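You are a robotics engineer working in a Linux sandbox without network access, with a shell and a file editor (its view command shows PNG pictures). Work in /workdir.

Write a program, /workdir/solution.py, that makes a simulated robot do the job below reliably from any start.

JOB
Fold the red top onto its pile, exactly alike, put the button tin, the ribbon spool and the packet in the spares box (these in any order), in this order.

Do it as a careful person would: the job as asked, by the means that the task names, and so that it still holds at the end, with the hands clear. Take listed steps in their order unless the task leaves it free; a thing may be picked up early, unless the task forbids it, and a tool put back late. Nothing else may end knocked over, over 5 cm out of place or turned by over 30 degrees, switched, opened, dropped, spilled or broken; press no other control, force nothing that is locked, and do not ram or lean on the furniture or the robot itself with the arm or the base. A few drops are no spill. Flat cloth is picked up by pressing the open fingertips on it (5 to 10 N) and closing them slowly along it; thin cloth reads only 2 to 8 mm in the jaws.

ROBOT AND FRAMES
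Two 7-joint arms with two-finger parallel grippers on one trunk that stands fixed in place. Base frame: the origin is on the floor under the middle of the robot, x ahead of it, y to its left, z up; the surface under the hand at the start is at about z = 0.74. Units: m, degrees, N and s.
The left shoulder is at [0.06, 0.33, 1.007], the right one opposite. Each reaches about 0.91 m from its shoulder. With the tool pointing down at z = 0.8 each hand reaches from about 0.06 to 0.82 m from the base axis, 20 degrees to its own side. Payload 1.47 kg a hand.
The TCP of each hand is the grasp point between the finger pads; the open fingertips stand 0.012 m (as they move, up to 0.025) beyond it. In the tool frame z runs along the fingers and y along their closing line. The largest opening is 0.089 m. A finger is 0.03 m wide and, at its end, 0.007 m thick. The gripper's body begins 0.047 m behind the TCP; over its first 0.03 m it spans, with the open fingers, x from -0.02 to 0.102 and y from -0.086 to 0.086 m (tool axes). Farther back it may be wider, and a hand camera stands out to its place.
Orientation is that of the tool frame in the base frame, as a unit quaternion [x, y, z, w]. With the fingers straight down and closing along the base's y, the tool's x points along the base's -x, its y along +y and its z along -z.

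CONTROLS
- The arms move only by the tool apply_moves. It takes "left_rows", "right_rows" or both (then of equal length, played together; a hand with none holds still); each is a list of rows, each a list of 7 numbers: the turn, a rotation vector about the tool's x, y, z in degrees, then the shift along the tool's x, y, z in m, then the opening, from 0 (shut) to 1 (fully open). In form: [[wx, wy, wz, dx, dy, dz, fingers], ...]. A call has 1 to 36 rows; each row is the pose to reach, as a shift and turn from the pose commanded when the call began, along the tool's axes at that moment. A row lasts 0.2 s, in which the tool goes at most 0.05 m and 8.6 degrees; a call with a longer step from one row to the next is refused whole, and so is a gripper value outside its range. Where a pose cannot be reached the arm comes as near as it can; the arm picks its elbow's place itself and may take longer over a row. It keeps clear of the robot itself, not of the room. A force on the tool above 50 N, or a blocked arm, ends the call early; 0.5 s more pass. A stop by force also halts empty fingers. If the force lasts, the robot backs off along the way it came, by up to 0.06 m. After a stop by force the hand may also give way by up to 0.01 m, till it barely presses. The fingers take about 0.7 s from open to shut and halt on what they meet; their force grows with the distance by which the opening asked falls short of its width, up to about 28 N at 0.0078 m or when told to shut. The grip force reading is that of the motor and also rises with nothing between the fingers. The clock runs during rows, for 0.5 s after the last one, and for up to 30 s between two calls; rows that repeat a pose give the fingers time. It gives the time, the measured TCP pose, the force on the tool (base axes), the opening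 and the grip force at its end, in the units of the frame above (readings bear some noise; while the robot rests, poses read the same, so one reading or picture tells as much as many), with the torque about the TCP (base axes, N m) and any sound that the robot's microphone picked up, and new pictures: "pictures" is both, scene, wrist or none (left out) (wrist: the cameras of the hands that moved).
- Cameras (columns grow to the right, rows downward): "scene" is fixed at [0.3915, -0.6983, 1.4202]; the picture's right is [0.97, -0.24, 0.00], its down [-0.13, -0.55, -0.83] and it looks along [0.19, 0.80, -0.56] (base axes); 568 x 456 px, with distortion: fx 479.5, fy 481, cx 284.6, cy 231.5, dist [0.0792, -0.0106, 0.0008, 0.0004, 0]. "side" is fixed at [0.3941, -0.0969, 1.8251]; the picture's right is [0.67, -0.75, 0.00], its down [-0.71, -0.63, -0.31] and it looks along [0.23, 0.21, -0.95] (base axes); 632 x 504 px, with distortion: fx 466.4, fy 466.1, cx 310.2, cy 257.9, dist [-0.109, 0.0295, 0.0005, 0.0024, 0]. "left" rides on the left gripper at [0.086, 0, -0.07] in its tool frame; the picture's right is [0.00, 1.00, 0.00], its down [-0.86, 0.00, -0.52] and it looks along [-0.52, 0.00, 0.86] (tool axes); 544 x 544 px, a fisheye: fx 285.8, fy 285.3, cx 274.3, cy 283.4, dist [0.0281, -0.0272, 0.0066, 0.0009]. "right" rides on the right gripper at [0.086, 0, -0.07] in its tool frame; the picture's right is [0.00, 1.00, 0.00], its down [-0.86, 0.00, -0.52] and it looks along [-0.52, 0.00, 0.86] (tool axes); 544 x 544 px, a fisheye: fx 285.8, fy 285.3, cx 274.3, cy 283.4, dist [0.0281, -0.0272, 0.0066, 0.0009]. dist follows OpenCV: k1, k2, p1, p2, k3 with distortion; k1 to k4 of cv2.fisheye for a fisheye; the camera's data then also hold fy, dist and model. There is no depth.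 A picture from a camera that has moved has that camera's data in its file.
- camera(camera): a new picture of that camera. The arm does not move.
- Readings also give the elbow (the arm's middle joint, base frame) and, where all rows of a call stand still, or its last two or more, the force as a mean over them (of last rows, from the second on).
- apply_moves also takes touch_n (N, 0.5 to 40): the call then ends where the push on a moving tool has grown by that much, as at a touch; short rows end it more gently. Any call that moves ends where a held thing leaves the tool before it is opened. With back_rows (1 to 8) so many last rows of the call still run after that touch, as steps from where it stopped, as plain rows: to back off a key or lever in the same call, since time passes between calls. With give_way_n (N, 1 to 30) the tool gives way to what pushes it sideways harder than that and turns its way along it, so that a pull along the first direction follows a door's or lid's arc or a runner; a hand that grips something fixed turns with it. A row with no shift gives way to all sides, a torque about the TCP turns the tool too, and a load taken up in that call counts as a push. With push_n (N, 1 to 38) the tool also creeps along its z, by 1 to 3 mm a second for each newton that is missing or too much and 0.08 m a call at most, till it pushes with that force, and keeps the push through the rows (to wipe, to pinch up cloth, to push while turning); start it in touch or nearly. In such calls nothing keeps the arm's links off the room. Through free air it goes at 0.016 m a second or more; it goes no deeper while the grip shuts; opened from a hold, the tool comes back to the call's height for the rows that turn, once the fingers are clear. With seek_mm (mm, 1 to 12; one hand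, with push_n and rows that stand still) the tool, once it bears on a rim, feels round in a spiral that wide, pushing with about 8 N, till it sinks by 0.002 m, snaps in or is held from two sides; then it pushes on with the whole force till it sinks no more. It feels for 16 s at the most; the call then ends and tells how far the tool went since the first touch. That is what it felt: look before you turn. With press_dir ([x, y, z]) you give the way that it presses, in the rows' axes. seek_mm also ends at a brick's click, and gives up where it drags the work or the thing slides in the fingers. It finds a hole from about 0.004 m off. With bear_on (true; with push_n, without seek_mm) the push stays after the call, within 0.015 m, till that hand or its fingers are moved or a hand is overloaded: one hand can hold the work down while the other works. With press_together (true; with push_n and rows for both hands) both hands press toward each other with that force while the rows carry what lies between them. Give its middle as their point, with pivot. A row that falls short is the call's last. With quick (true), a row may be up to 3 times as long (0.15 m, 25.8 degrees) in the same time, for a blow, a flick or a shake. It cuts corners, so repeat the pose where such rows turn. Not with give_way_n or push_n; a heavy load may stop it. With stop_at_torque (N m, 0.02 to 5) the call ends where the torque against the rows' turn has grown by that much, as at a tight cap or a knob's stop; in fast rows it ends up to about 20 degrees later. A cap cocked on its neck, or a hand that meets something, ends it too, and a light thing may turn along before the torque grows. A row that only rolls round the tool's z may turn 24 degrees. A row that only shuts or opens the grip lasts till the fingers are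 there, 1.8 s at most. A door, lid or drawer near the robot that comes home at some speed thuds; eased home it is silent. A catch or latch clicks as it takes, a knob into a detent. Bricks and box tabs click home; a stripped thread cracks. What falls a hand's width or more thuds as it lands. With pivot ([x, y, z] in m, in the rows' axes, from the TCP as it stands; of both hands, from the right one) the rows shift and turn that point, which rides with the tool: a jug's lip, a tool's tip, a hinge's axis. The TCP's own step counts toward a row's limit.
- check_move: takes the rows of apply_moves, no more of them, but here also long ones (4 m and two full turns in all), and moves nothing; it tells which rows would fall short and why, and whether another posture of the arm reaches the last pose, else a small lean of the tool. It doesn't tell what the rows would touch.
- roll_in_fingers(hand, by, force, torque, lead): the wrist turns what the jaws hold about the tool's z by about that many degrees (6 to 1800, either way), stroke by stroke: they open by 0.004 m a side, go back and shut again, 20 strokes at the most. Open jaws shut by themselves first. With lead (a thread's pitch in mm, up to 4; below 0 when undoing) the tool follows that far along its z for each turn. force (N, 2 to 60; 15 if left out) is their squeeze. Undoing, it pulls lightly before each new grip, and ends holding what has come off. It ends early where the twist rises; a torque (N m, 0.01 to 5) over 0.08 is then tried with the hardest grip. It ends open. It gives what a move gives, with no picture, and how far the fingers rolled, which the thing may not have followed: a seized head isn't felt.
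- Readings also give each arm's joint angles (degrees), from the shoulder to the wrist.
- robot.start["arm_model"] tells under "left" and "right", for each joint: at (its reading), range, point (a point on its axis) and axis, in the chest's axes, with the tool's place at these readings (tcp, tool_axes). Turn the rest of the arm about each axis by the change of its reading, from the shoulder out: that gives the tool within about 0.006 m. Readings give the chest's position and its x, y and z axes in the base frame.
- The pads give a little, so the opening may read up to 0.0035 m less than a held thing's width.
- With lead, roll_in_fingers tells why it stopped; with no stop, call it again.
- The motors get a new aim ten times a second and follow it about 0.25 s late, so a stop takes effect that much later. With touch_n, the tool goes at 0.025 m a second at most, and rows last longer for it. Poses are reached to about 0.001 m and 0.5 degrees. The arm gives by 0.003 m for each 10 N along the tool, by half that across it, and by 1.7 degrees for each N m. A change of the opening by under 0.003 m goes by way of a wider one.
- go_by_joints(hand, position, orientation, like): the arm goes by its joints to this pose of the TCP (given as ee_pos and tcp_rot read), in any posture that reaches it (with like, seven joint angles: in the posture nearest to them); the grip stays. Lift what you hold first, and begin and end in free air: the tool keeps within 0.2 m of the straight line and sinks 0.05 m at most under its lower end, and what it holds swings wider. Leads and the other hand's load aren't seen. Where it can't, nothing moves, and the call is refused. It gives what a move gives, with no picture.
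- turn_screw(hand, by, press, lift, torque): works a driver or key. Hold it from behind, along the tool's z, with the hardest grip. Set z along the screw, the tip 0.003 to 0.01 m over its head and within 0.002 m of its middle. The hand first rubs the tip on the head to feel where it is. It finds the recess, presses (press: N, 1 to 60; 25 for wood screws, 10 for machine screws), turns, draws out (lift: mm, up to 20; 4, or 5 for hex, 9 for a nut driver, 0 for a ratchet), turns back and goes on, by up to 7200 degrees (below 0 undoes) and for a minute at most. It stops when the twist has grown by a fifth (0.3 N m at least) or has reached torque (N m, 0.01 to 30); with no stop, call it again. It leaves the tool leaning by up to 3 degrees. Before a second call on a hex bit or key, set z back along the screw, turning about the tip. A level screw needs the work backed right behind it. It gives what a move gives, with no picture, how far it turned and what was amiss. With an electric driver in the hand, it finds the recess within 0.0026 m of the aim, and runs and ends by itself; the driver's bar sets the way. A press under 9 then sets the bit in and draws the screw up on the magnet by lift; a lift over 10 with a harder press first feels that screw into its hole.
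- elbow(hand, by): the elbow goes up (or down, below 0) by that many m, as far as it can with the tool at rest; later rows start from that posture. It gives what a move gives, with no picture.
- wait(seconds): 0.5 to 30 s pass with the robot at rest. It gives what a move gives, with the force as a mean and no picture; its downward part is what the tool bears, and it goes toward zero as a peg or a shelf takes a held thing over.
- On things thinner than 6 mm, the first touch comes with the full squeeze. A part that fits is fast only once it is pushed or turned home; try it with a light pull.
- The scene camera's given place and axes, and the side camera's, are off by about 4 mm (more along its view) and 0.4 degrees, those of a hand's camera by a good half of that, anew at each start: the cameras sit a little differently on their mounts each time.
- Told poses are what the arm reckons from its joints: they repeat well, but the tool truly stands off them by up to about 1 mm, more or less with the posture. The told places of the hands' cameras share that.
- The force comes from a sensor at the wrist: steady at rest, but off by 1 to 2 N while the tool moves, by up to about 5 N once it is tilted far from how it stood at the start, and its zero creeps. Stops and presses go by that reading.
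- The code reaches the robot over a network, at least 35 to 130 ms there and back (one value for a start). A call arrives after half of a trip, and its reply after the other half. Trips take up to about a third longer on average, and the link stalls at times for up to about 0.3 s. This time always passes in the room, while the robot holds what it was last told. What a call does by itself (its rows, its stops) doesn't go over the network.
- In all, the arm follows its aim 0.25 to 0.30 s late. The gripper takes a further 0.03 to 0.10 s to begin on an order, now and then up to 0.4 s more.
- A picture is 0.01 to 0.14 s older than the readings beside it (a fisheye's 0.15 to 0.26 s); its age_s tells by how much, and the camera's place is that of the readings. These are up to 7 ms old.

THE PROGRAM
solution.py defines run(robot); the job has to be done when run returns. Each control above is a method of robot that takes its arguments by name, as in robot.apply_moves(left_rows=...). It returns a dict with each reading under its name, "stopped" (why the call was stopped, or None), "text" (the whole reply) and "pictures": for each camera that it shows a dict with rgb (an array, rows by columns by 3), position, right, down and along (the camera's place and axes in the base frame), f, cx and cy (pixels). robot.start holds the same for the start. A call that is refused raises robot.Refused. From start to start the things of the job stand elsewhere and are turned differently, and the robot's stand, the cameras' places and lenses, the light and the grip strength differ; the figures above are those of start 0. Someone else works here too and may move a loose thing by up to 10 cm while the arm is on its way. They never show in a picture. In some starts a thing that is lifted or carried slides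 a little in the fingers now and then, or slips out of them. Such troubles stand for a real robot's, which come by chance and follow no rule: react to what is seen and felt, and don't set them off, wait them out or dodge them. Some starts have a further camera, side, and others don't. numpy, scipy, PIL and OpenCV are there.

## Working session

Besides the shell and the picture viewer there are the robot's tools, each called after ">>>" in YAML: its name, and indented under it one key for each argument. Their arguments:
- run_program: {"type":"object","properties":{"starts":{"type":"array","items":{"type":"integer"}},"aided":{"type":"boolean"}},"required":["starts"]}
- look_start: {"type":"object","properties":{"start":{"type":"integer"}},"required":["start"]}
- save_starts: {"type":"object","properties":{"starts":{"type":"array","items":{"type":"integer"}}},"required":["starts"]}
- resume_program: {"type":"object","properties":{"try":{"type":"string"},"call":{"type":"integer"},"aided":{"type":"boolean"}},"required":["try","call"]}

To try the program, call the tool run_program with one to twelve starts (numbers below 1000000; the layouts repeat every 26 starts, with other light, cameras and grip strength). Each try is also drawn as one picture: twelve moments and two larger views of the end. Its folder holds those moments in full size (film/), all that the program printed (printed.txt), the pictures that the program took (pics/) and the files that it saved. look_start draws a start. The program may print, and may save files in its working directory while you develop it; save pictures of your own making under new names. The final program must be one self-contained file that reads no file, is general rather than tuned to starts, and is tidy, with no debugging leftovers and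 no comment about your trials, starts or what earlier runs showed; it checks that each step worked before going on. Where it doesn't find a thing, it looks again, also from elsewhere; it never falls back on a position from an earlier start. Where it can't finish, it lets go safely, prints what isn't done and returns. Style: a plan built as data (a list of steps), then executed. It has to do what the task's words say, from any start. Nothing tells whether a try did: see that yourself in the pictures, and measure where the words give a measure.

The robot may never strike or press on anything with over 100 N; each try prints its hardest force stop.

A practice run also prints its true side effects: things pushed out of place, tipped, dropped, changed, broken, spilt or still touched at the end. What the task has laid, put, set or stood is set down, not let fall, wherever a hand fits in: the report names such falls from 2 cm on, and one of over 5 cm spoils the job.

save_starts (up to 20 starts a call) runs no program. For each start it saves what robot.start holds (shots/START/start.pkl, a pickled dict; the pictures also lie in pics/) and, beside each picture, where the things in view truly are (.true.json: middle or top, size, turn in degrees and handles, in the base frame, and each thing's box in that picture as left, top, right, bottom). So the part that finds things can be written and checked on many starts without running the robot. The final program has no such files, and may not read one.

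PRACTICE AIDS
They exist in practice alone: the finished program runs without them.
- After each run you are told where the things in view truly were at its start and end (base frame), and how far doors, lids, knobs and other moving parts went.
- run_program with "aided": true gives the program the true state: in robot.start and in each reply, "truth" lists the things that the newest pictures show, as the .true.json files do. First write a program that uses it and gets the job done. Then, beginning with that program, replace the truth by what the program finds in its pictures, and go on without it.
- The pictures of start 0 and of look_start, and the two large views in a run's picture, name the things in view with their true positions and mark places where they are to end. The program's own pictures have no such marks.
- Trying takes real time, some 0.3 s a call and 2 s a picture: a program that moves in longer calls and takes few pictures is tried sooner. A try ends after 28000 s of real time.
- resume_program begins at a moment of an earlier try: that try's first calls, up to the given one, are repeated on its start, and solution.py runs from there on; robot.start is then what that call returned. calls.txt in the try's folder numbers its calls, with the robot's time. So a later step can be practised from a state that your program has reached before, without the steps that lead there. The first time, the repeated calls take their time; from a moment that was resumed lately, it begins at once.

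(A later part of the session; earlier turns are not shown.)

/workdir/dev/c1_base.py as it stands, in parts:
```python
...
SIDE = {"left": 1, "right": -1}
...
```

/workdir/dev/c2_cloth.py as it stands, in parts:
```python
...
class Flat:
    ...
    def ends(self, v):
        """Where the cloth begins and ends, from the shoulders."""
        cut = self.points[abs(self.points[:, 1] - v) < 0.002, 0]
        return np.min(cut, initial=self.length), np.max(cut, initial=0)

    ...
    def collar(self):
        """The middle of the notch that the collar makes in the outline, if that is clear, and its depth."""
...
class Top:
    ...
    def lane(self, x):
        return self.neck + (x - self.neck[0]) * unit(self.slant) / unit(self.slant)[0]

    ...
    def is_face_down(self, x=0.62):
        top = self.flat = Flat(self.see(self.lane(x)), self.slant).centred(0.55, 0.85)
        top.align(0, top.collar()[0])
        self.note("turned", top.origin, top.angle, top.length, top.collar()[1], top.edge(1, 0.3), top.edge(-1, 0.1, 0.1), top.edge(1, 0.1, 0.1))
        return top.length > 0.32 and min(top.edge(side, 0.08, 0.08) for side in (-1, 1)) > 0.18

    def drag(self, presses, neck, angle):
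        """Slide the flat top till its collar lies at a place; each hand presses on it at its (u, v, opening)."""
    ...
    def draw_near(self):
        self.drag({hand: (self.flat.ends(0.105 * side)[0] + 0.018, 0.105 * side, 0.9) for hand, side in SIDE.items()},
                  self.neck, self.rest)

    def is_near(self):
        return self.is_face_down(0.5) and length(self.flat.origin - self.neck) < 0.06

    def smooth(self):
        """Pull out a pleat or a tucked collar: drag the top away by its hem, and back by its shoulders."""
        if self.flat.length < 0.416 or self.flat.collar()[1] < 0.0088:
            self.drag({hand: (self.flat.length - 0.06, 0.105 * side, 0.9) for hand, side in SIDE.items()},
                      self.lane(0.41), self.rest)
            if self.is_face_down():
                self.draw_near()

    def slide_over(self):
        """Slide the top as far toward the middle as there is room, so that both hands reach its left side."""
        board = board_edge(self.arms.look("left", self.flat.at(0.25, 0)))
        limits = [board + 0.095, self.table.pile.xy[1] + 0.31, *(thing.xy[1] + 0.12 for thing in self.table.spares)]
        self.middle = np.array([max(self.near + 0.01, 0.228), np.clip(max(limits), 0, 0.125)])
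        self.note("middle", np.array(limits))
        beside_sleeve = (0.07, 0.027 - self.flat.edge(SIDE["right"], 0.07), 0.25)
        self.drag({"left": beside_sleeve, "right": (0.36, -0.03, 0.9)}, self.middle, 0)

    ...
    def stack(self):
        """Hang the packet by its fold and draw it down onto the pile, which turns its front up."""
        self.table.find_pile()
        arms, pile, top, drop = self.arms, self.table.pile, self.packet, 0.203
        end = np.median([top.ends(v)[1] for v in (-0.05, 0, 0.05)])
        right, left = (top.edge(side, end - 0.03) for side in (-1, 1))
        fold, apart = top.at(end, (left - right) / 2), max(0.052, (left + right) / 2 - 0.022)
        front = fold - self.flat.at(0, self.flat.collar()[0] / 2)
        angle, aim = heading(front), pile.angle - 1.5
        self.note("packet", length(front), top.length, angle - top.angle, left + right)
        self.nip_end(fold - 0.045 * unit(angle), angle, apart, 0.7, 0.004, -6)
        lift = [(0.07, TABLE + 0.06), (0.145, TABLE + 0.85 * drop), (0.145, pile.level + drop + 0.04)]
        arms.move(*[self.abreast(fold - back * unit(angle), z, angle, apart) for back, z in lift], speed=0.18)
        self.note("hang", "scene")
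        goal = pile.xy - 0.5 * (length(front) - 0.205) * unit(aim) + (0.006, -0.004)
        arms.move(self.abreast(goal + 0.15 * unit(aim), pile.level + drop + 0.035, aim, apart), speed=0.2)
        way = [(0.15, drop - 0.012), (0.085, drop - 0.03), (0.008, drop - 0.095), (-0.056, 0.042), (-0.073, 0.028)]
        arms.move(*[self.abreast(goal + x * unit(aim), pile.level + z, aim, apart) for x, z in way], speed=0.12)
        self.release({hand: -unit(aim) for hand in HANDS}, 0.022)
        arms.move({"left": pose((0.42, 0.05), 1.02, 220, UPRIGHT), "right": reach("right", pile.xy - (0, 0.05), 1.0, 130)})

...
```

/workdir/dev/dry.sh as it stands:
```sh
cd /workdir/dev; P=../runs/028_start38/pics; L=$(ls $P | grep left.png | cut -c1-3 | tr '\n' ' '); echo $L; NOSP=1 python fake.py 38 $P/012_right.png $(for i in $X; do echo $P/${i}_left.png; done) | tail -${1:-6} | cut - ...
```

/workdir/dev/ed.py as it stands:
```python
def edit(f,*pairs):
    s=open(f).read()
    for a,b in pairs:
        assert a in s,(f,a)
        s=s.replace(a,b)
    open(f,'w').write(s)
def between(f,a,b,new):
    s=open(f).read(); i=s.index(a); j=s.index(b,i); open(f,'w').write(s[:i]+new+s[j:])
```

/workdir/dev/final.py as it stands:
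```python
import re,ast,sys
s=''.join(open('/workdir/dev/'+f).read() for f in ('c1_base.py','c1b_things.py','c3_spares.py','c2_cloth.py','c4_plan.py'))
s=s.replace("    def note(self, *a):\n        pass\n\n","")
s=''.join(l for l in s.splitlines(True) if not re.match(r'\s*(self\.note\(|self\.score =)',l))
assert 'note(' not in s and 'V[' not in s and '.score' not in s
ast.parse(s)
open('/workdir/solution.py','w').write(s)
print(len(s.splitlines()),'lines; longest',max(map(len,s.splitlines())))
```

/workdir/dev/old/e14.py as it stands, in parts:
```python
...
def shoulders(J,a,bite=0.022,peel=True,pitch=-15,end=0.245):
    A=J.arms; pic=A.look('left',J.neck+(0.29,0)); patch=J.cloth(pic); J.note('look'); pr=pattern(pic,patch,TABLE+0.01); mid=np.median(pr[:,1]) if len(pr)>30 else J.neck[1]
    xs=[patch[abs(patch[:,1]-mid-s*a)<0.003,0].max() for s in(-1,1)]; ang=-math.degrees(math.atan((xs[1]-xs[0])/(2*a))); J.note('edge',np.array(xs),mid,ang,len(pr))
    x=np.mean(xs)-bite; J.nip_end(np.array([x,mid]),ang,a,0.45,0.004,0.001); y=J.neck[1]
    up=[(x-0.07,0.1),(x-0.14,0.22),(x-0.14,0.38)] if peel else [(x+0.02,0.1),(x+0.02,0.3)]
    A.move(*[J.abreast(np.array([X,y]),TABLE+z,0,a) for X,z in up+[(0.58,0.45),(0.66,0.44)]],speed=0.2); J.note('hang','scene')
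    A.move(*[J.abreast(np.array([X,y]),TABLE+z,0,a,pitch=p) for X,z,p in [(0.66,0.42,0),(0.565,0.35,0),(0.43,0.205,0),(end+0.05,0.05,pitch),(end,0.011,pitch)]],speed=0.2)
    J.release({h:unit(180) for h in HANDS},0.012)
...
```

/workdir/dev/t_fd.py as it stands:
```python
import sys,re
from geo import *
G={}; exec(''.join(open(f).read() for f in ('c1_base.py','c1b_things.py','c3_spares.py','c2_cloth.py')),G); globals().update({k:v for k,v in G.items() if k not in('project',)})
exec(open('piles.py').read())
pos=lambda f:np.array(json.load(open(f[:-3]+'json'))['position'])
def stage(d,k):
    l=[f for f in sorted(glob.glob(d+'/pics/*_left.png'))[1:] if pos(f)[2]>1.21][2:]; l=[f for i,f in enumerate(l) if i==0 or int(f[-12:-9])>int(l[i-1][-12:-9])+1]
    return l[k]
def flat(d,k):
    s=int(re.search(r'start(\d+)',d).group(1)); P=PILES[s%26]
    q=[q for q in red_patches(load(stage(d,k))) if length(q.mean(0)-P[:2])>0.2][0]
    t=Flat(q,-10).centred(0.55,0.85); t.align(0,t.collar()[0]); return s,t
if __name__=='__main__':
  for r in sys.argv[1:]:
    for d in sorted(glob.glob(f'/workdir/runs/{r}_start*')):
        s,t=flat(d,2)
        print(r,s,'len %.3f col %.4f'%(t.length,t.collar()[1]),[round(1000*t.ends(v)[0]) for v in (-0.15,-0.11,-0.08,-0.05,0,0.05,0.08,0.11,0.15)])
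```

```bash
cd /workdir/dev; cat c1_base.py c1b_things.py c3_spares.py
```

```text
"""Fold the red top onto its pile, then put the three spares into the spares box."""
import math
from collections import namedtuple
from contextlib import suppress
from itertools import chain, product

import cv2
import numpy as np
from scipy import ndimage
from scipy.spatial.transform import Rotation

TABLE = 0.74
HANDS = ("left", "right")
SIDE = {"left": 1, "right": -1}
SHOULDER = {hand: np.array([0.06, 0.33 * side, 1.007]) for hand, side in SIDE.items()}
JAW = 0.089  # largest opening
TIP = 0.024  # the shut fingertips stand this far beyond the TCP
KEEP = math.nan  # in a waypoint: leave this number as it is


class Trouble(Exception):
    """A step did not go as planned."""


# ---------------------------------------------------------------- geometry

def unit(degrees):
    return np.array([math.cos(math.radians(degrees)), math.sin(math.radians(degrees))])


def heading(vector):
    return math.degrees(math.atan2(vector[1], vector[0]))


def length(vector):
    return float(np.linalg.norm(vector))


def turned(vector, degrees):
    return length(vector) * unit(heading(vector) + degrees)


def wrap(degrees, period=360):
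    return (degrees + period / 2) % period - period / 2


def pose(xy=(KEEP, KEEP), z=KEEP, yaw=KEEP, lean=(KEEP, KEEP), grip=KEEP):
    """A hand's pose: fingertip place, turn about the vertical, lean of the fingers, opening.

    At yaw 180 the fingers close along y and the camera is on the far side.
    The lean is a horizontal vector, in degrees, toward which the fingers point.
    """
    return np.array([*xy, z, yaw, *lean, grip], float)


def rotation(state):
    tilt = Rotation.from_rotvec([state[5], -state[4], 0], degrees=True)
    return tilt * Rotation.from_euler("z", state[3], degrees=True) * Rotation.from_quat([0, 1, 0, 0])


def tcp(state):
    return state[:3] - rotation(state).apply([0, 0, TIP])


def clearance(state):
    """How far the lowest corner of the fingertips lies under the pose's point."""
    half = state[6] * JAW / 2
    short = 0.054 - math.sqrt(0.055 ** 2 - (half - 0.009) ** 2)
    corners = [[a * 0.011, b * (half + 0.004), -short] for a in (-1, 1) for b in (-1, 1)]
    return -rotation(state).apply(corners)[:, 2].min()


def raised(states, rise=0.0):
    """These hands' poses, lifted till the lowest corner of each is that far over the pose's point."""
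    return {hand: state + pose((0, 0), clearance(state) + rise, 0, (0, 0), 0) for hand, state in states.items()}


def misfit(hand, state):
    """By how much a pose has the wrist too near to the shoulder, and by how much too far from it."""
    along = rotation(state).apply([0, 0, 1])
    arm = state[:3] - (TIP + 0.247) * along - SHOULDER[hand]
    stretch = math.hypot(arm @ along, length(arm - (arm @ along) * along) - 0.076)
    return max(0, 0.215 - length(arm)), max(0, stretch - 0.625)


def reach(hand, xy, z, yaw, lean=(0, 0), grip=KEEP, level=False):
    """That pose, leaning as much more or less as the arm needs.

    With level, both fingertips stay at one height, and the hand turns if that is not enough.
    """
    out = unit(heading(xy - SHOULDER[hand][:2]))

    def leaning(more, swing):
        way = unit(yaw + swing) * np.sign(unit(yaw + swing) @ out) if level else out
        return pose(xy, z, yaw + swing, turned(lean, swing) + more * way, grip)

    def strain(option):
        return sum(map(abs, option)) + 3000 * sum(misfit(hand, leaning(*option)))

    options = product(range(-10, 18, 2), range(-40, 41, 10)) if level else product(range(-20, 42, 2), [0])
    state = leaning(*min(options, key=strain)) if strain((0, 0)) > 0 else leaning(0, 0)
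    state[:2] -= out * max(0, misfit(hand, state)[1] - 0.005) * 1.1
    return state


# ---------------------------------------------------------------- moving

class Arms:
    """Moves both hands through waypoints given in the base frame."""

    def __init__(self, robot):
        self.robot = robot
        self.reading = robot.start
        self.state = {}
        for hand in HANDS:
            width = self.width(hand)
            self.state[hand] = pose(grip=min(1.0, width / JAW) if width > 0.015 else 0.0)
            self.measure(hand)

    def width(self, hand):
        return self.reading[hand + "_gripper_width"]

    def force(self, hand):
        return np.array(self.reading[hand + "_wrist_force"])

    def measure(self, hand):
        turn = Rotation.from_quat(self.reading[hand + "_tcp_rot"])
        along = turn.apply([0, 0, 1])
        place = self.reading[hand + "_ee_pos"] + TIP * along
        lean = math.degrees(math.acos(min(1.0, -along[2]))) * unit(heading(along))
        yaw = -(rotation(pose(yaw=0, lean=lean)).inv() * turn).as_rotvec(degrees=True)[2]
        about = heading(place - SHOULDER[hand]) + 180 + SIDE[hand] * self.reading[hand + "_joint angles"][6]
        self.state[hand] = pose(place[:2], place[2], about + wrap(yaw - about), lean, self.state[hand][6])

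    def rows(self, hand, track):
        origin, back = tcp(self.state[hand]), rotation(self.state[hand]).inv()
        return [np.r_[(back * rotation(state)).as_rotvec(degrees=True), back.apply(tcp(state) - origin),
                      np.clip(state[6], 0, 1)].tolist() for state in track]

    def tracks(self, waypoints, speed):
        now = {hand: self.state[hand] for hand in HANDS if any(hand in point for point in waypoints)}
        tracks = {hand: [] for hand in now}
        for point in waypoints:
            steps = {hand: np.nan_to_num(point.get(hand, pose()) - now[hand]) for hand in now}
            count = point.get("rows", 1)
            for step in steps.values():
                turn = math.hypot(abs(step[3]) + 0.4 * length(step[4:6]), length(step[4:6]))
                count = max(count, math.ceil(length(step[:3]) / (0.2 * point.get("speed", speed))), math.ceil(turn / 8))
            for hand, step in steps.items():
                tracks[hand] += [now[hand] + step * (i + 1) / count for i in range(count)]
                now[hand] = tracks[hand][-1]
        return tracks

    def move(self, *waypoints, speed=0.22, **options):
        """Each waypoint maps hands to poses; "rows" and "speed" in it slow that stretch down."""
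        tracks = self.tracks(waypoints, speed)
        for first in range(0, max(map(len, tracks.values())), 36):
            part = {hand: track[first:first + 36] for hand, track in tracks.items()}
            rows = {hand + "_rows": self.rows(hand, track) for hand, track in part.items()}
            self.reading = self.robot.apply_moves(**rows, **options)
            stopped = self.reading["stopped"]
            missed = max(length(tcp(track[-1]) - self.reading[hand + "_ee_pos"]) for hand, track in part.items())
            for hand, track in part.items():
                self.state[hand] = track[-1].copy()
                if stopped or missed > 0.012 or "push_n" in options:
                    self.measure(hand)
            if stopped and "touch_n" in options and "left the tool" not in stopped:
                return
            if stopped or (missed > 0.035 and "push_n" not in options):
                raise Trouble(stopped or "a hand fell short of its pose")

    def settle(self, hand, goal):
        """Go to a pose in free air by the joints, which also brings the elbow back upright."""
        side, bearing = SIDE[hand], heading(goal[:2] - SHOULDER[hand][:2])
        try:
            self.reading = self.robot.go_by_joints(
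                hand=hand, position=tcp(goal).tolist(), orientation=rotation(goal).as_quat().tolist(),
                like=[-side * bearing, -10, 0, 110, 0, 80, side * (goal[3] - 180 - bearing)])
            self.measure(hand)
        except self.robot.Refused:
            self.move({hand: goal})

    def rise(self, z):
        low = {hand: reach(hand, state[:2], z, state[3], state[4:6]) for hand, state in self.state.items() if state[2] < z}
        if low:
            self.move(low)

    def park(self):
        """Bring both arms back to an easy posture; one may have to wait for the other."""
        waiting = ["right", "left"]
        for hand in waiting * 2:
            if hand in waiting:
                with suppress(Trouble, self.robot.Refused):
                    self.settle(hand, parked(hand))
                    waiting.remove(hand)

    def lift_off(self):
        """Open both hands a little and raise them."""
        for _ in range(3):
            with suppress(Trouble, self.robot.Refused):
                self.move({hand: pose(z=state[2] + 0.005, grip=min(1, self.width(hand) / JAW + 0.12))
                           for hand, state in self.state.items()})
                return self.rise(0.9)

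    def let_go(self):
        """Set down whatever is held, and take the hands away."""
        holding = [hand for hand in HANDS if self.state[hand][6] == 0 and self.width(hand) > 0.001]
        if holding:
            with suppress(Trouble, self.robot.Refused):
                self.move({hand: pose(z=TABLE + 0.004) for hand in holding}, speed=0.1, touch_n=3)
        self.lift_off()
        self.park()

    def touch(self, hand, slow_from, lowest):
        """Go down till the hand meets something; tells the height of its fingertips then."""
        self.move({hand: pose(z=slow_from), "speed": 0.025}, {hand: pose(z=lowest), "speed": 0.01}, touch_n=3)
        return self.state[hand][2] - clearance(self.state[hand])

    def picture(self, hand):
        return self.robot.camera(camera=hand)["pictures"][hand]

    def look(self, hand, xy, z=1.13):
        """A picture from above a place, with the other hand out of the way."""
        goals = {**other_parked(hand), hand: reach(hand, xy, z, 180, grip=1)}
        self.rise(0.9)
        if any(abs(self.reading[arm + "_joint angles"][2]) > 40 for arm in HANDS):
            self.park()
        if not all(np.allclose(self.state[arm], goal) for arm, goal in goals.items()):
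            self.move(goals, {hand: pose()})
        return self.picture(hand)


def parked(hand):
    return pose((0.44, 0.35 * SIDE[hand]), 1.05, 180, (0, 0), 1)


def other_parked(hand):
    return {other: parked(other) for other in HANDS if other != hand}


# ---------------------------------------------------------------- seeing

def project(picture, points):
    """Pixel places of base-frame points; far outside the picture where they aren't in view."""
    rays = np.asarray(points, float) - picture["position"]
    x, y, z = (rays @ np.asarray(picture[axis]) for axis in ("right", "down", "along"))
    radius = np.hypot(x, y) + 1e-12
    angle = np.arctan2(radius, z)
    scale = angle * np.polyval([*picture["dist"][3::-1], 1], angle ** 2) / radius
    pixels = np.stack([picture["f"] * scale * x + picture["cx"], picture["fy"] * scale * y + picture["cy"]], -1)
    return np.where(angle[..., None] < 1.2, pixels, -99).astype(np.float32)


def sample(picture, xy, z):
    """The picture's colours at a grid of places on the level z."""
    pixels = project(picture, np.dstack([xy, np.broadcast_to(z, xy.shape[:2])]))
    return cv2.remap(picture["rgb"].astype(np.float32), pixels[..., 0], pixels[..., 1], cv2.INTER_LINEAR)


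def grid(x_range, y_range, step):
    return np.dstack(np.meshgrid(np.arange(*x_range, step), np.arange(*y_range, step), indexing="ij"))


def table_colour(picture):
    colours = sample(picture, grid((0.3, 0.95), (-0.6, 0.42), 0.01), TABLE).reshape(-1, 3)
    colours = colours[colours.min(1) > 0]
    return np.median(colours[colours[:, 1] >= np.median(colours[:, 1])], axis=0)


def tints(picture, xy, z):
    """Colours as shares of the table's, which takes out the light and the camera's cast."""
    return sample(picture, xy, z) / table_colour(picture)


def red_patches(picture, z=TABLE + 0.004, x_range=(0.1, 0.96), y_range=(-0.65, 0.68), step=0.002):
    """The places covered by each piece of red cloth, as it would lie on the level z; largest first."""
    xy = grid(x_range, y_range, step)
    red, green, blue = np.moveaxis(cv2.GaussianBlur(tints(picture, xy, z), (0, 0), 0.7), -1, 0)
    mask = (red > 1.5 * green + 0.02) & (blue > 0.97 * green)
    labels, count = ndimage.label(ndimage.binary_opening(ndimage.binary_fill_holes(mask)))
    patches = [xy[labels == label] for label in range(1, count + 1)]
    return sorted((patch for patch in patches if len(patch) * step ** 2 > 0.008), key=len, reverse=True)


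def farthest(points, way):
    """The point that lies farthest in a direction."""
    reach_out = points @ way
    return points[reach_out > reach_out.max() - 0.002].mean(0)


def table_edges(picture):
    """The table's near edge (x) and its left edge (y)."""
    xy = grid((0.1, 0.75), (0.0, 0.75), 0.003)
    light = tints(picture, xy, TABLE)[..., 1]
    rises = np.median(light[3:90, :130] - light[:87, :130], axis=1)
    across = np.median(light[80:], axis=0)
    near = np.flatnonzero(rises > 0.4 * rises.max())[-1] + 1
    left = np.argmax(across[120:-3] - across[123:]) + 121
    return xy[near, 0, 0], xy[0, left, 1]


def board_edge(picture):
    """How far to the left (y) the green boards reach."""
    xy = grid((0.3, 0.74), (-0.2, 0.1), 0.004)
    red, green, _ = np.moveaxis(tints(picture, xy, TABLE + 0.004), -1, 0)
    mask = ndimage.binary_opening(red < 0.9 * np.minimum(green, 0.85), iterations=3)
    large = ndimage.binary_propagation(ndimage.binary_erosion(mask, iterations=9), mask=mask)
    return xy[large, 1].max(initial=-0.2)


def heap_ends(patch):
    """The two places of a heap that lie farthest apart, the nearer one first."""
    hull = cv2.convexHull(patch.astype(np.float32))[:, 0].astype(float)
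    spans = np.linalg.norm(hull[:, None] - hull, axis=2)
    return sorted(hull[list(np.unravel_index(spans.argmax(), spans.shape))], key=lambda end: end[0])


def pattern(picture, patch, z):
    """The places on a piece of red cloth where its yellow print shows."""
    places = patch[None, np.linalg.norm(patch - patch.mean(0), axis=1) < 0.085]
    red, green, blue = tints(picture, places, z)[0].T
    return places[0, (green > 1.25 * blue) & (red > 1.4 * blue)]


class Thing:
    """A rigid thing, known by its outline and by the looks of bands along it.

    A band is (look, from, to, weight), in metres outward from the outline. A find also has to
    pass proof(), and to lie apart from the thing named by unlike, for which it could be taken.
    """

    def __init__(self, name, size, level, least, *bands, proof=None, unlike=None):
        self.name, self.size, self.level, self.least, self.bands = name, size, TABLE + level, least, bands
        self.proof, self.unlike = proof, unlike
        self.angles = [0] if len(size) == 1 else range(0, 90, 3) if size[0] == size[1] else range(0, 180, 6)
        self.xy, self.angle = None, 0

    def outside(self, offsets, angle):
        """How far places, given from its middle, lie outside its outline."""
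        if len(self.size) == 1:
            return np.linalg.norm(offsets, axis=-1) - self.size[0] / 2
        return (abs(offsets @ np.array([unit(angle), unit(angle + 90)]).T) - np.divide(self.size, 2)).max(-1)

    def spot(self, picture, near=None, within=0.13):
        """Look for it in a picture and note its place; tells whether it was there."""
        step = 0.0025 if near is None else 0.001
        spans = [(0.25, 0.98), (-0.75, 0.5)] if near is None else np.add.outer(near, np.array([-1, 1]) * (within + self.size[0]))
        xy = grid(*spans, step)
        fields = looks(picture, xy, self.level)
        half = round((0.7 * self.size[0] + 0.01) / step) * step
        offsets = grid((-half, half + step / 2), (-half, half + step / 2), step)
        allowed = ndimage.minimum_filter(fields["seen"], round(1.2 * self.size[0] / step))
        if near is not None:
            allowed &= np.linalg.norm(xy - near, axis=2) < within
        if self.unlike and self.unlike.xy is not None:
            allowed &= np.linalg.norm(xy - self.unlike.xy, axis=2) > 0.022

        def side_fit(distance, way):
            facing = offsets @ way > 0.5 * np.linalg.norm(offsets, axis=2)
            masks = [facing * np.clip(np.minimum(distance - low, high - distance) / step + 0.5, 0, 1)
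                     for _, low, high, _ in self.bands]
            return sum(cv2.filter2D(fields[look], -1, np.float32(weight * mask / mask.sum()))
                       for (look, _, _, weight), mask in zip(self.bands, masks))

        def fit(angle):
            distance = self.outside(offsets, angle)
            sides = [side_fit(distance, unit(angle + turn)) for turn in range(0, 360, 90)]
            return allowed * (np.min(sides, axis=0) + np.mean(sides, axis=0)) / 2

        angle = max(self.angles[::2 if near is None else 1], key=lambda angle: fit(angle).max())
        scores = fit(angle)
        self.score = scores.max()
        best = xy.reshape(-1, 2)[scores.argmax()]
        if scores.max() < self.least or (self.proof and not self.proof(picture, best, self.level)):
            return False
        self.xy = xy[(scores > 0.85 * scores.max()) & (np.linalg.norm(xy - best, axis=2) < 0.02)].mean(0)
        self.angle = angle
        return True


class Pile(Thing):
    """Folded tops, measured by the places that they cover and by those of the topmost print."""

    def __init__(self, patch, level, printed):
        xy, angle, size = rectangle(patch)
        super().__init__("pile", size, level - TABLE, 0)
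        self.xy, self.angle, self.patch, self.pattern = xy, angle, patch, printed


def looks(picture, xy, z):
    """How teal, how warm (wood or orange) and how white each place is."""
    red, green, blue = np.moveaxis(cv2.GaussianBlur(tints(picture, xy, z), (0, 0), 0.6) + 1e-3, -1, 0)
    return {"teal": np.clip((0.76 * green - red) / 0.1, 0, 1),
            "warm": np.clip(np.minimum(red / blue - 1.2, 3 * (0.95 - blue / green)) / 0.3, 0, 1),
            "white": np.minimum(red, blue),
            "seen": green > 0.002}


def has_hub(picture, xy, z):
    """Whether a light disc with a dark middle lies at a place."""
    offsets = grid((-0.02, 0.02), (-0.02, 0.02), 0.001)
    radius, light = np.linalg.norm(offsets, axis=2), sample(picture, xy + offsets, z)[..., 1]
    return light[radius < 0.008].min() < 0.72 * np.percentile(light[abs(radius - 0.016) < 0.002], 15)


def spares():
    spool = Thing("ribbon spool", (0.044,), 0.029, 0.13,
                  ("white", -0.005, 0, 1), ("white", 0, 0.005, -1), ("warm", -0.005, 0, -0.5), proof=has_hub)
    tin = Thing("button tin", (0.04,), 0.018, 0.35, ("teal", -0.01, 0, 1), ("teal", 0, 0.01, -0.5))
    packet = Thing("packet", (0.055, 0.035), 0.025, 0.75,
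                   ("warm", -0.004, 0, 0.8), ("warm", -1, -0.006, -1), ("white", -1, -0.006, 0.5), unlike=spool)
    return [spool, tin, packet]


def spares_box():
    return Thing("spares box", (0.14, 0.14), 0.043, 0.5, ("warm", -0.008, 0, 1), ("warm", 0, 0.008, -0.7))


def rectangle(patch):
    """Middle, heading of the long side (the one nearest to ahead) and size of the rectangle around a patch."""
    middle, size, angle = cv2.minAreaRect(patch.astype(np.float32))
    return np.array(middle), wrap(angle + 90 * (size[1] > size[0]), 180), sorted(size, reverse=True)


def squareness(patch):
    return len(patch) * 0.002 ** 2 / np.prod(rectangle(patch)[2])


def level_at(xy, first, second):
    """The height of a patterned surface: the level on which two pictures of it agree best."""
    places = xy + grid((-0.07, 0.07), (-0.06, 0.06), 0.002)
    return max(np.arange(TABLE, TABLE + 0.16, 0.002), key=lambda z: np.corrcoef(
        [sample(picture, places, z)[..., 1].ravel() for picture in (first, second)])[0, 1])


class Table:
    """What is known of the things on the table, and the handling of the small ones."""

    VIEWS = [("right", (0.6, -0.17)), ("left", (0.6, 0.15)), ("right", (0.6, -0.45)),
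             ("right", (0.42, -0.15)), ("left", (0.44, 0.3))]
    PLACES = {"ribbon spool": (0.033, 0.023), "button tin": (-0.034, 0.024), "packet": (0, -0.027)}  # in the box

    def __init__(self, arms):
        self.arms = arms
        self.spares, self.box = spares(), spares_box()
        self.pile = self.overview = None

    def note(self, *a):
        pass

    def views(self):
        return (self.arms.look(hand, xy, 1.1) for hand, xy in self.VIEWS)

    def find(self, *things):
        for picture in self.views():
            things = [thing for thing in things if not thing.spot(picture)]
            self.note("find")
            if not things:
                return picture
        raise Trouble(f"the {things[0].name} isn't in view")

    def view_pile(self, xy):
        """Measure the red cloth at a place, from beside it and from above."""
        beside = self.arms.look("right", xy + (0.09, 0.03), 1.05)
        above = self.arms.look("right", xy - (0.02, 0), 1.05)
        level = level_at(xy, beside, above)
        patches = red_patches(above, (level + (self.pile.level if self.pile else level)) / 2 - 0.003)
        if not patches:
            raise Trouble("the pile isn't in view")
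        patch = min(patches, key=lambda other: length(other.mean(0) - xy))
        return Pile(patch, level, pattern(above, patch, level))

    def find_pile(self):
        """The pile is the square one among the red things."""
        seen = (patch.mean(0) for picture in self.views() for patch in red_patches(picture, TABLE + 0.06)
                if squareness(patch) > 0.77)
        for xy in chain([self.pile.xy] if self.pile else [], seen):
            pile = self.view_pile(xy)
            self.note("pile", pile.xy, pile.angle, np.array(pile.size), pile.level, squareness(pile.patch))
            if squareness(pile.patch) > 0.86 and length(pile.xy - xy) < 0.05:
                self.pile = pile
                return
        raise Trouble("the pile isn't in view")

    def free_place(self, picture, hand, thing, taken):
        """A bare, even place near a thing that the hand reaches, away from where taken() is true."""
        xy = grid((0.42, 0.86), (self.pile.xy[1] - 0.2, 0.2), 0.004)
        fields = looks(picture, xy, TABLE + 0.01)
        uneven = ndimage.morphological_gradient(fields["white"], 3) > 0.12
        room = 0.004 * ndimage.distance_transform_edt(np.pad(~uneven & fields["seen"], 1))[1:-1, 1:-1]
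        for other in [self.box, self.pile, *self.spares]:
            room = np.minimum(room, other.outside(xy - other.xy, other.angle) - 0.05 * (other is self.pile))
        far = np.linalg.norm(xy - SHOULDER[hand][:2], axis=2) - 0.72
        cost = np.linalg.norm(xy - thing.xy, axis=2) - 12 * np.minimum(room, 0.058) + 4 * np.maximum(far, 0) + 9 * taken(xy)
        return xy.reshape(-1, 2)[cost.argmin()]

    def hold_on(self, hand, thing):
        """The turn of the hand that leaves it most room around a thing, and the thing's width that way."""
        easy = heading(thing.xy - SHOULDER[hand][:2]) + 180
        if len(thing.size) == 1:
            holds = [(easy + turn, thing.size[0]) for turn in range(-90, 91, 10)]
        else:
            holds = [(easy + wrap(thing.angle + 90 * turn - easy), thing.size[1 - turn % 2]) for turn in range(4)]

        def merit(hold):
            yaw, width = hold

            def points(along, across):
                return thing.xy + [a * side * unit(yaw + 90) - b * unit(yaw) for a in along for b in across for side in (-1, 1)]

            fingers = points(width / 2 + np.array([0.004, 0.012, 0.02, 0.028]), (-0.015, 0, 0.015))
            room = min(abs(other.outside(fingers - other.xy, other.angle)).min()
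                       for other in [self.box, *self.spares] if other is not thing)
            body = self.pile.outside(points((0, 0.08), (-0.03, 0.04, 0.11)) - self.pile.xy, self.pile.angle).min()
            return 3 * min(room, 0.015) + min(body, 0.02) - width - (abs(yaw - easy) / 300) ** 4

        return max(holds, key=merit)

    def close_look(self, hand, thing, over):
        """Find a thing from just above it, or from beside that if glare hides it."""
        for aside in (0, 0.06, -0.06):
            place = over[:2] + aside * unit(over[3] + 90)
            self.arms.move({hand: reach(hand, place, over[2] + abs(aside) / 2, over[3], over[4:6], over[6])}, {hand: pose()})
            if thing.spot(self.arms.picture(hand), thing.xy, 0.06):
                self.arms.move({hand: over})
                return
            self.note("gone", thing.name, thing.score)
        raise Trouble(f"the {thing.name} is no longer there")

    def pick(self, hand, thing):
        """Take a thing up; tells the pose in which it was gripped."""
        arms = self.arms
        arms.rise(0.9)
        for _ in range(4):
            expected = thing.xy
            yaw, width = self.hold_on(hand, thing)
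            over = reach(hand, thing.xy, TABLE + 0.11, yaw, grip=min(1, (width + 0.026) / JAW))
            arms.move(other_parked(hand), {hand: reach(hand, thing.xy, TABLE + 0.16, yaw)})
            self.close_look(hand, thing, over)
            self.note("over", thing.name, thing.xy - expected)
            if length(thing.xy - expected) < 0.012:
                break
        over[:2], over[2] = thing.xy, TABLE + 0.045
        over[3] += wrap(thing.angle - yaw, 90) * (len(thing.size) > 1)
        arms.move({hand: over})
        ground = arms.touch(hand, TABLE + 0.012, TABLE - 0.012)
        if ground > TABLE + 0.014:
            self.note("landed", ground)
            raise Trouble(f"a finger came down on something beside the {thing.name}")
        over[6] = width / JAW
        over[2] = ground + 0.004 + clearance(over)
        arms.move({hand: pose(z=over[2])}, {hand: pose(grip=over[6] - 0.15), "rows": 4}, {hand: pose(grip=0)})
        self.note("gripped", ground)
        if not width - 0.022 < arms.width(hand) < width + 0.008:
            raise Trouble(f"the fingers didn't get the {thing.name}")
        return over, over[2] - ground

    def put(self, hand, held, xy, yaw, highest):
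        """Carry what is held low over the table and set it down; tells whether it came low enough."""
        arms, (grasp, rise) = self.arms, held
        there = reach(hand, xy, TABLE + 0.056 + rise, yaw, turned(grasp[4:6], yaw - grasp[3]))
        arms.move({hand: pose(z=TABLE + 0.048 + rise)}, {hand: there}, speed=0.15)
        self.note("carried")
        if arms.width(hand) < 0.012:
            raise Trouble("the hand is empty")
        arms.touch(hand, TABLE + 0.02 + rise, TABLE - 0.006 + rise)
        self.note("down", arms.state[hand][2] - rise)
        if arms.state[hand][2] - rise > highest:
            return False
        arms.move({hand: pose(z=arms.state[hand][2] + 0.001, grip=(arms.width(hand) + 0.011) / JAW), "rows": 2},
                  {hand: pose(), "rows": 3}, {hand: pose(z=TABLE + 0.07), "speed": 0.1})
        return True

    def carry(self, hand, thing, xy, angle=None):
        held = self.pick(hand, thing)
        yaw = held[0][3]
        if angle is not None:
            yaw = 180 + angle + wrap(yaw - thing.angle, 180) * (len(thing.size) > 1)
        if not self.put(hand, held, xy, yaw, TABLE + 0.028):
            self.put(hand, held, held[0][:2], held[0][3], math.inf)
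            raise Trouble(f"the place for the {thing.name} wasn't free")
        thing.xy = xy

    def find_all(self):
        self.overview = self.find(self.box, *self.spares)
        return True

    def is_clear(self, taken):
        return self.find_all() and not any(taken(thing.xy) for thing in self.spares)

    def clear(self, taken):
        """Move the spares aside that lie where taken() is true."""
        in_the_way = [thing for thing in self.spares if taken(thing.xy)]
        for thing in sorted(in_the_way, key=lambda thing: length(thing.xy - SHOULDER["right"][:2])):
            far = {hand: length(thing.xy - SHOULDER[hand][:2]) for hand in HANDS}
            hand = "left" if far["right"] > max(0.79, far["left"]) else "right"
            self.carry(hand, thing, self.free_place(self.overview, hand, thing, lambda xy: taken(xy, 0.025)))

    def is_boxed(self, thing):
        """Look into the box: tells whether the thing lies in it."""
        for _ in range(2):
            picture = self.arms.look("right", self.box.xy - (0.08, 0), 1.0)
            if self.box.spot(picture, self.box.xy, 0.05):
                seen = [spare for spare in self.spares if spare.spot(picture)]
                self.note("box")
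                if thing not in seen:
                    self.find(thing)
                return self.box.outside(thing.xy - self.box.xy, self.box.angle) < -0.016
            self.find(self.box)
        raise Trouble("the spares box isn't in view")

    def put_away(self, thing):
        """Set a thing down at its place in the box, or across from that if it is taken."""
        if not self.is_boxed(thing):
            angle = wrap(self.box.angle, 90)
            places = [self.box.xy + turned(np.multiply(self.PLACES[thing.name], mirror), angle)
                      for mirror in product((1, -1), repeat=2)]
            others = [other for other in self.spares if other is not thing]
            self.carry("right", thing, max(places, key=lambda xy: min(0.05, *(length(xy - other.xy) for other in others))), angle)
```

```bash
cd /workdir/dev; cat > /tmp/e.py <<'EOF'
from ed import *
between('c2_cloth.py','    def smooth(self):','    def slide_over(self):','''    def is_tucked(self):
        top = self.flat
        return top.length < 0.416 or top.collar()[1] < 0.0088 or abs(top.ends(0.065)[0] - top.ends(-0.065)[0]) > 0.015

    def smooth(self):
        """Pull out a pleat or a tucked shoulder: drag the top away by its hem, and back by its shoulders."""
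        for _ in range(2):
            if self.is_tucked():
                self.drag({hand: (self.flat.length - 0.06, 0.105 * side, 0.9) for hand, side in SIDE.items()},
                          self.lane(0.41), self.rest)
                if not self.is_face_down():
                    return
                self.draw_near()
                if not self.is_near():
                    return

''')
edit('c2_cloth.py',("pile.level + drop + 0.04)","pile.level + drop + 0.05)"),("pile.level + drop + 0.035,","pile.level + drop + 0.045,"))
EOF
PYTHONPATH=. python /tmp/e.py && python final.py && X="014 037 057 069 078 081 091 091 091 100 111 112 124" sh dry.sh 3 | tail -3; python t_fd.py 039 035
```

```text
1059 lines; longest 130
000 007 014 037 057 069 078 081 091 100 111 112 113 124
All done.
039 151 len 0.440 col 0.0107 [56, 35, 22, 0, 14, 2, 16, 29, 47]
039 153 len 0.439 col 0.0109 [52, 34, 20, 0, 14, 4, 19, 30, 48]
039 155 len 0.432 col 0.0128 [51, 32, 19, 1, 16, 1, 21, 34, 57]
039 159 len 0.432 col 0.0130 [54, 36, 22, 3, 17, 0, 21, 37, 55]
039 167 len 0.422 col 0.0127 [41, 24, 10, 8, 34, 35, 41, 49, 59]
039 169 len 0.439 col 0.0096 [64, 41, 26, 11, 14, 9, 19, 30, 41]
039 171 len 0.428 col 0.0085 [44, 28, 18, 7, 21, 35, 40, 50, 66]
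039 172 len 0.440 col 0.0127 [55, 37, 23, 2, 15, 3, 20, 31, 46]
039 176 len 0.434 col 0.0105 [52, 37, 21, 0, 12, 0, 18, 28, 43]
039 178 len 0.442 col 0.0095 [63, 41, 24, 6, 11, 6, 21, 32, 42]
039 180 len 0.437 col 0.0118 [67, 39, 22, 0, 14, 1, 15, 26, 42]
039 190 len 0.436 col 0.0111 [53, 33, 19, 0, 16, 6, 19, 30, 43]
035 137 len 0.432 col 0.0135 [47, 30, 16, 0, 19, 8, 24, 42, 62]
035 139 len 0.437 col 0.0112 [53, 38, 21, 1, 12, 0, 17, 30, 51]
035 140 len 0.434 col 0.0090 [52, 32, 20, 0, 10, 0, 16, 33, 51]
035 142 len 0.429 col 0.0114 [46, 32, 19, 0, 13, 2, 18, 31, 55]
035 143 len 0.413 col 0.0103 [48, 32, 21, 6, 15, 8, 23, 35, 44]
035 144 len 0.404 col 0.0092 [52, 49, 32, 14, 14, 2, 19, 30, 39]
035 146 len 0.429 col 0.0073 [59, 37, 22, 0, 18, 20, 29, 36, 50]
035 147 len 0.439 col 0.0115 [56, 38, 24, 6, 16, 8, 20, 32, 43]
035 148 len 0.439 col 0.0111 [50, 32, 21, 0, 12, 4, 19, 30, 46]
035 149 len 0.436 col 0.0102 [53, 34, 20, 0, 12, 1, 16, 28, 48]
035 150 len 0.432 col 0.0104 [56, 36, 21, 2, 13, 0, 19, 34, 57]
035 164 len 0.439 col 0.0131 [51, 30, 16, 2, 19, 9, 28, 42, 61]
```

```bash
cd /workdir/dev; cat > /tmp/e.py <<'EOF'
from ed import *
between('c2_cloth.py','    def smooth(self):','    def slide_over(self):','''    def smooth(self):
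        """Pull out a pleat or a tucked shoulder: drag the top away by its hem, and back by its shoulders."""
        for _ in range(2):
            if not (self.is_near() and self.is_tucked()):
                break
            self.drag({hand: (self.flat.length - 0.06, 0.105 * side, 0.9) for hand, side in SIDE.items()},
                      self.lane(0.41), self.rest)
            if self.is_face_down():
                self.draw_near()

''')
EOF
PYTHONPATH=. python /tmp/e.py && python final.py && X="014 037 057 069 069 078 081 091 091 091 100 111 112 124" sh dry.sh 3 | tail -3; cat dry.sh
```

```text
1057 lines; longest 130
000 007 014 037 057 069 078 081 091 100 111 112 113 124
Not done: spread the top out; turn it face down; draw it near; smooth it; fold in the right side; bring in the right corner; slide the top to the middle; fold in the left side; bring in the left corne
cd /workdir/dev; P=../runs/028_start38/pics; L=$(ls $P | grep left.png | cut -c1-3 | tr '\n' ' '); echo $L; NOSP=1 python fake.py 38 $P/012_right.png $(for i in $X; do echo $P/${i}_left.png; done) | tail -${1:-6} | cut -c1-200
```

```bash
cd /workdir/dev; X="014 037 057 069 078 081 091 091 091 091 100 111 112 124" sh dry.sh 8;  X="014 037 057 069 078 081 081 091 091 091 100 111 112 124" sh dry.sh 8; X="014 037 057 069 078 078 081 091 091 091 100 111 112 124" sh dry.sh 8; cat fake.py | head -60
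```

```text
000 007 014 037 057 069 078 081 091 100 111 112 113 124
Not done: spread the top out; turn it face down; draw it near; smooth it; fold in the right side; bring in the right corner; slide the top to the middle; fold in the left side; bring in the left corne
000 007 014 037 057 069 078 081 091 100 111 112 113 124
All done.
000 007 014 037 057 069 078 081 091 100 111 112 113 124
All done.
"""dry run: kinematics-free fake robot replaying stored pictures, to catch python errors"""
import sys,numpy as np,geo,copy,os
from scipy.spatial.transform import Rotation as R
class Fake:
    class Refused(Exception): pass
    def __init__(s,st,pics):
        s.start=geo.start(st); s.r={k:v for k,v in s.start.items() if k not in('pictures','truth')}; s.r.update(stopped=None,text=''); s.pics=pics[1:]; s.right=pics[0]; s.thick=0.0045; s.yaw={}
    def fix(s,h):
        sg=1 if h=='left' else -1; p=np.array(s.r[h+'_ee_pos']); x=R.from_quat(s.r[h+'_tcp_rot']).apply([1,0,0])
        j=sg*((np.degrees(np.arctan2(x[1],x[0])-np.arctan2(p[1]-0.33*sg,p[0]-0.06))+180)%360-180)
        if abs(j)>165: print('wrist limit',h,round(j),s.r['time'])
        s.r[h+'_joint angles']=[0]*6+[j]
    def go_by_joints(s,hand,position,orientation,like=None):
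        s.r[hand+'_ee_pos']=position; s.r[hand+'_tcp_rot']=orientation; s.fix(hand); s.r['time']+=3; return dict(s.r)
    def apply_moves(s,left_rows=None,right_rows=None,**k):
        if 'touch_n' in k: s.thick=0.038
        if 'push_n' in k: s.thick=0.0045
        for h,rows in(('left',left_rows),('right',right_rows)):
            if not rows: continue
            a=np.vstack([np.zeros(7),rows]); assert not np.isnan(a).any()
            assert np.linalg.norm(np.diff(a[:,3:6],axis=0),axis=1).max()<=0.05*(3 if k.get("quick") else 1)
            Q=R.from_rotvec(a[:,:3],degrees=True); assert np.degrees((Q[:-1].inv()*Q[1:]).magnitude()).max()<=8.6*(3 if k.get("quick") else 1)
            r=R.from_quat(s.r[h+'_tcp_rot']); s.r[h+'_ee_pos']=(s.r[h+'_ee_pos']+r.apply(a[-1,3:6])).tolist(); s.r[h+'_tcp_rot']=(r*Q[-1]).as_quat().tolist()
            s.r[h+'_gripper_width']=max(s.thick,a[-1,6]*0.089); s.fix(h); n=len(rows)
        s.r['time']+=0.2*n+0.6; return dict(s.r)
    def camera(s,camera):
        f=s.pics.pop(0) if camera=='left' and len(s.pics)>1 else s.pics[0]
        if camera=='right': f=s.right
        return {'pictures':{camera:geo.load(f)}}
if __name__=='__main__':
    G={}; exec(open('../solution.py').read(),G)
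    if os.path.exists('log.txt'): os.remove('log.txt')
    if os.environ.get('NOSP'): G['spares']=list; G['Table'].put_away=G['Table'].clear=G['Table'].is_clear=G['Table'].find_all=G['Table'].is_boxed=lambda s,*n:True; G['level_at']=lambda *a,L=[0.802,0.802]:L.pop(0) if L else 0.838
    G['run'](Fake(int(sys.argv[1]),sys.argv[2:])); os.path.exists('log.txt') and print(open('log.txt').read())
```

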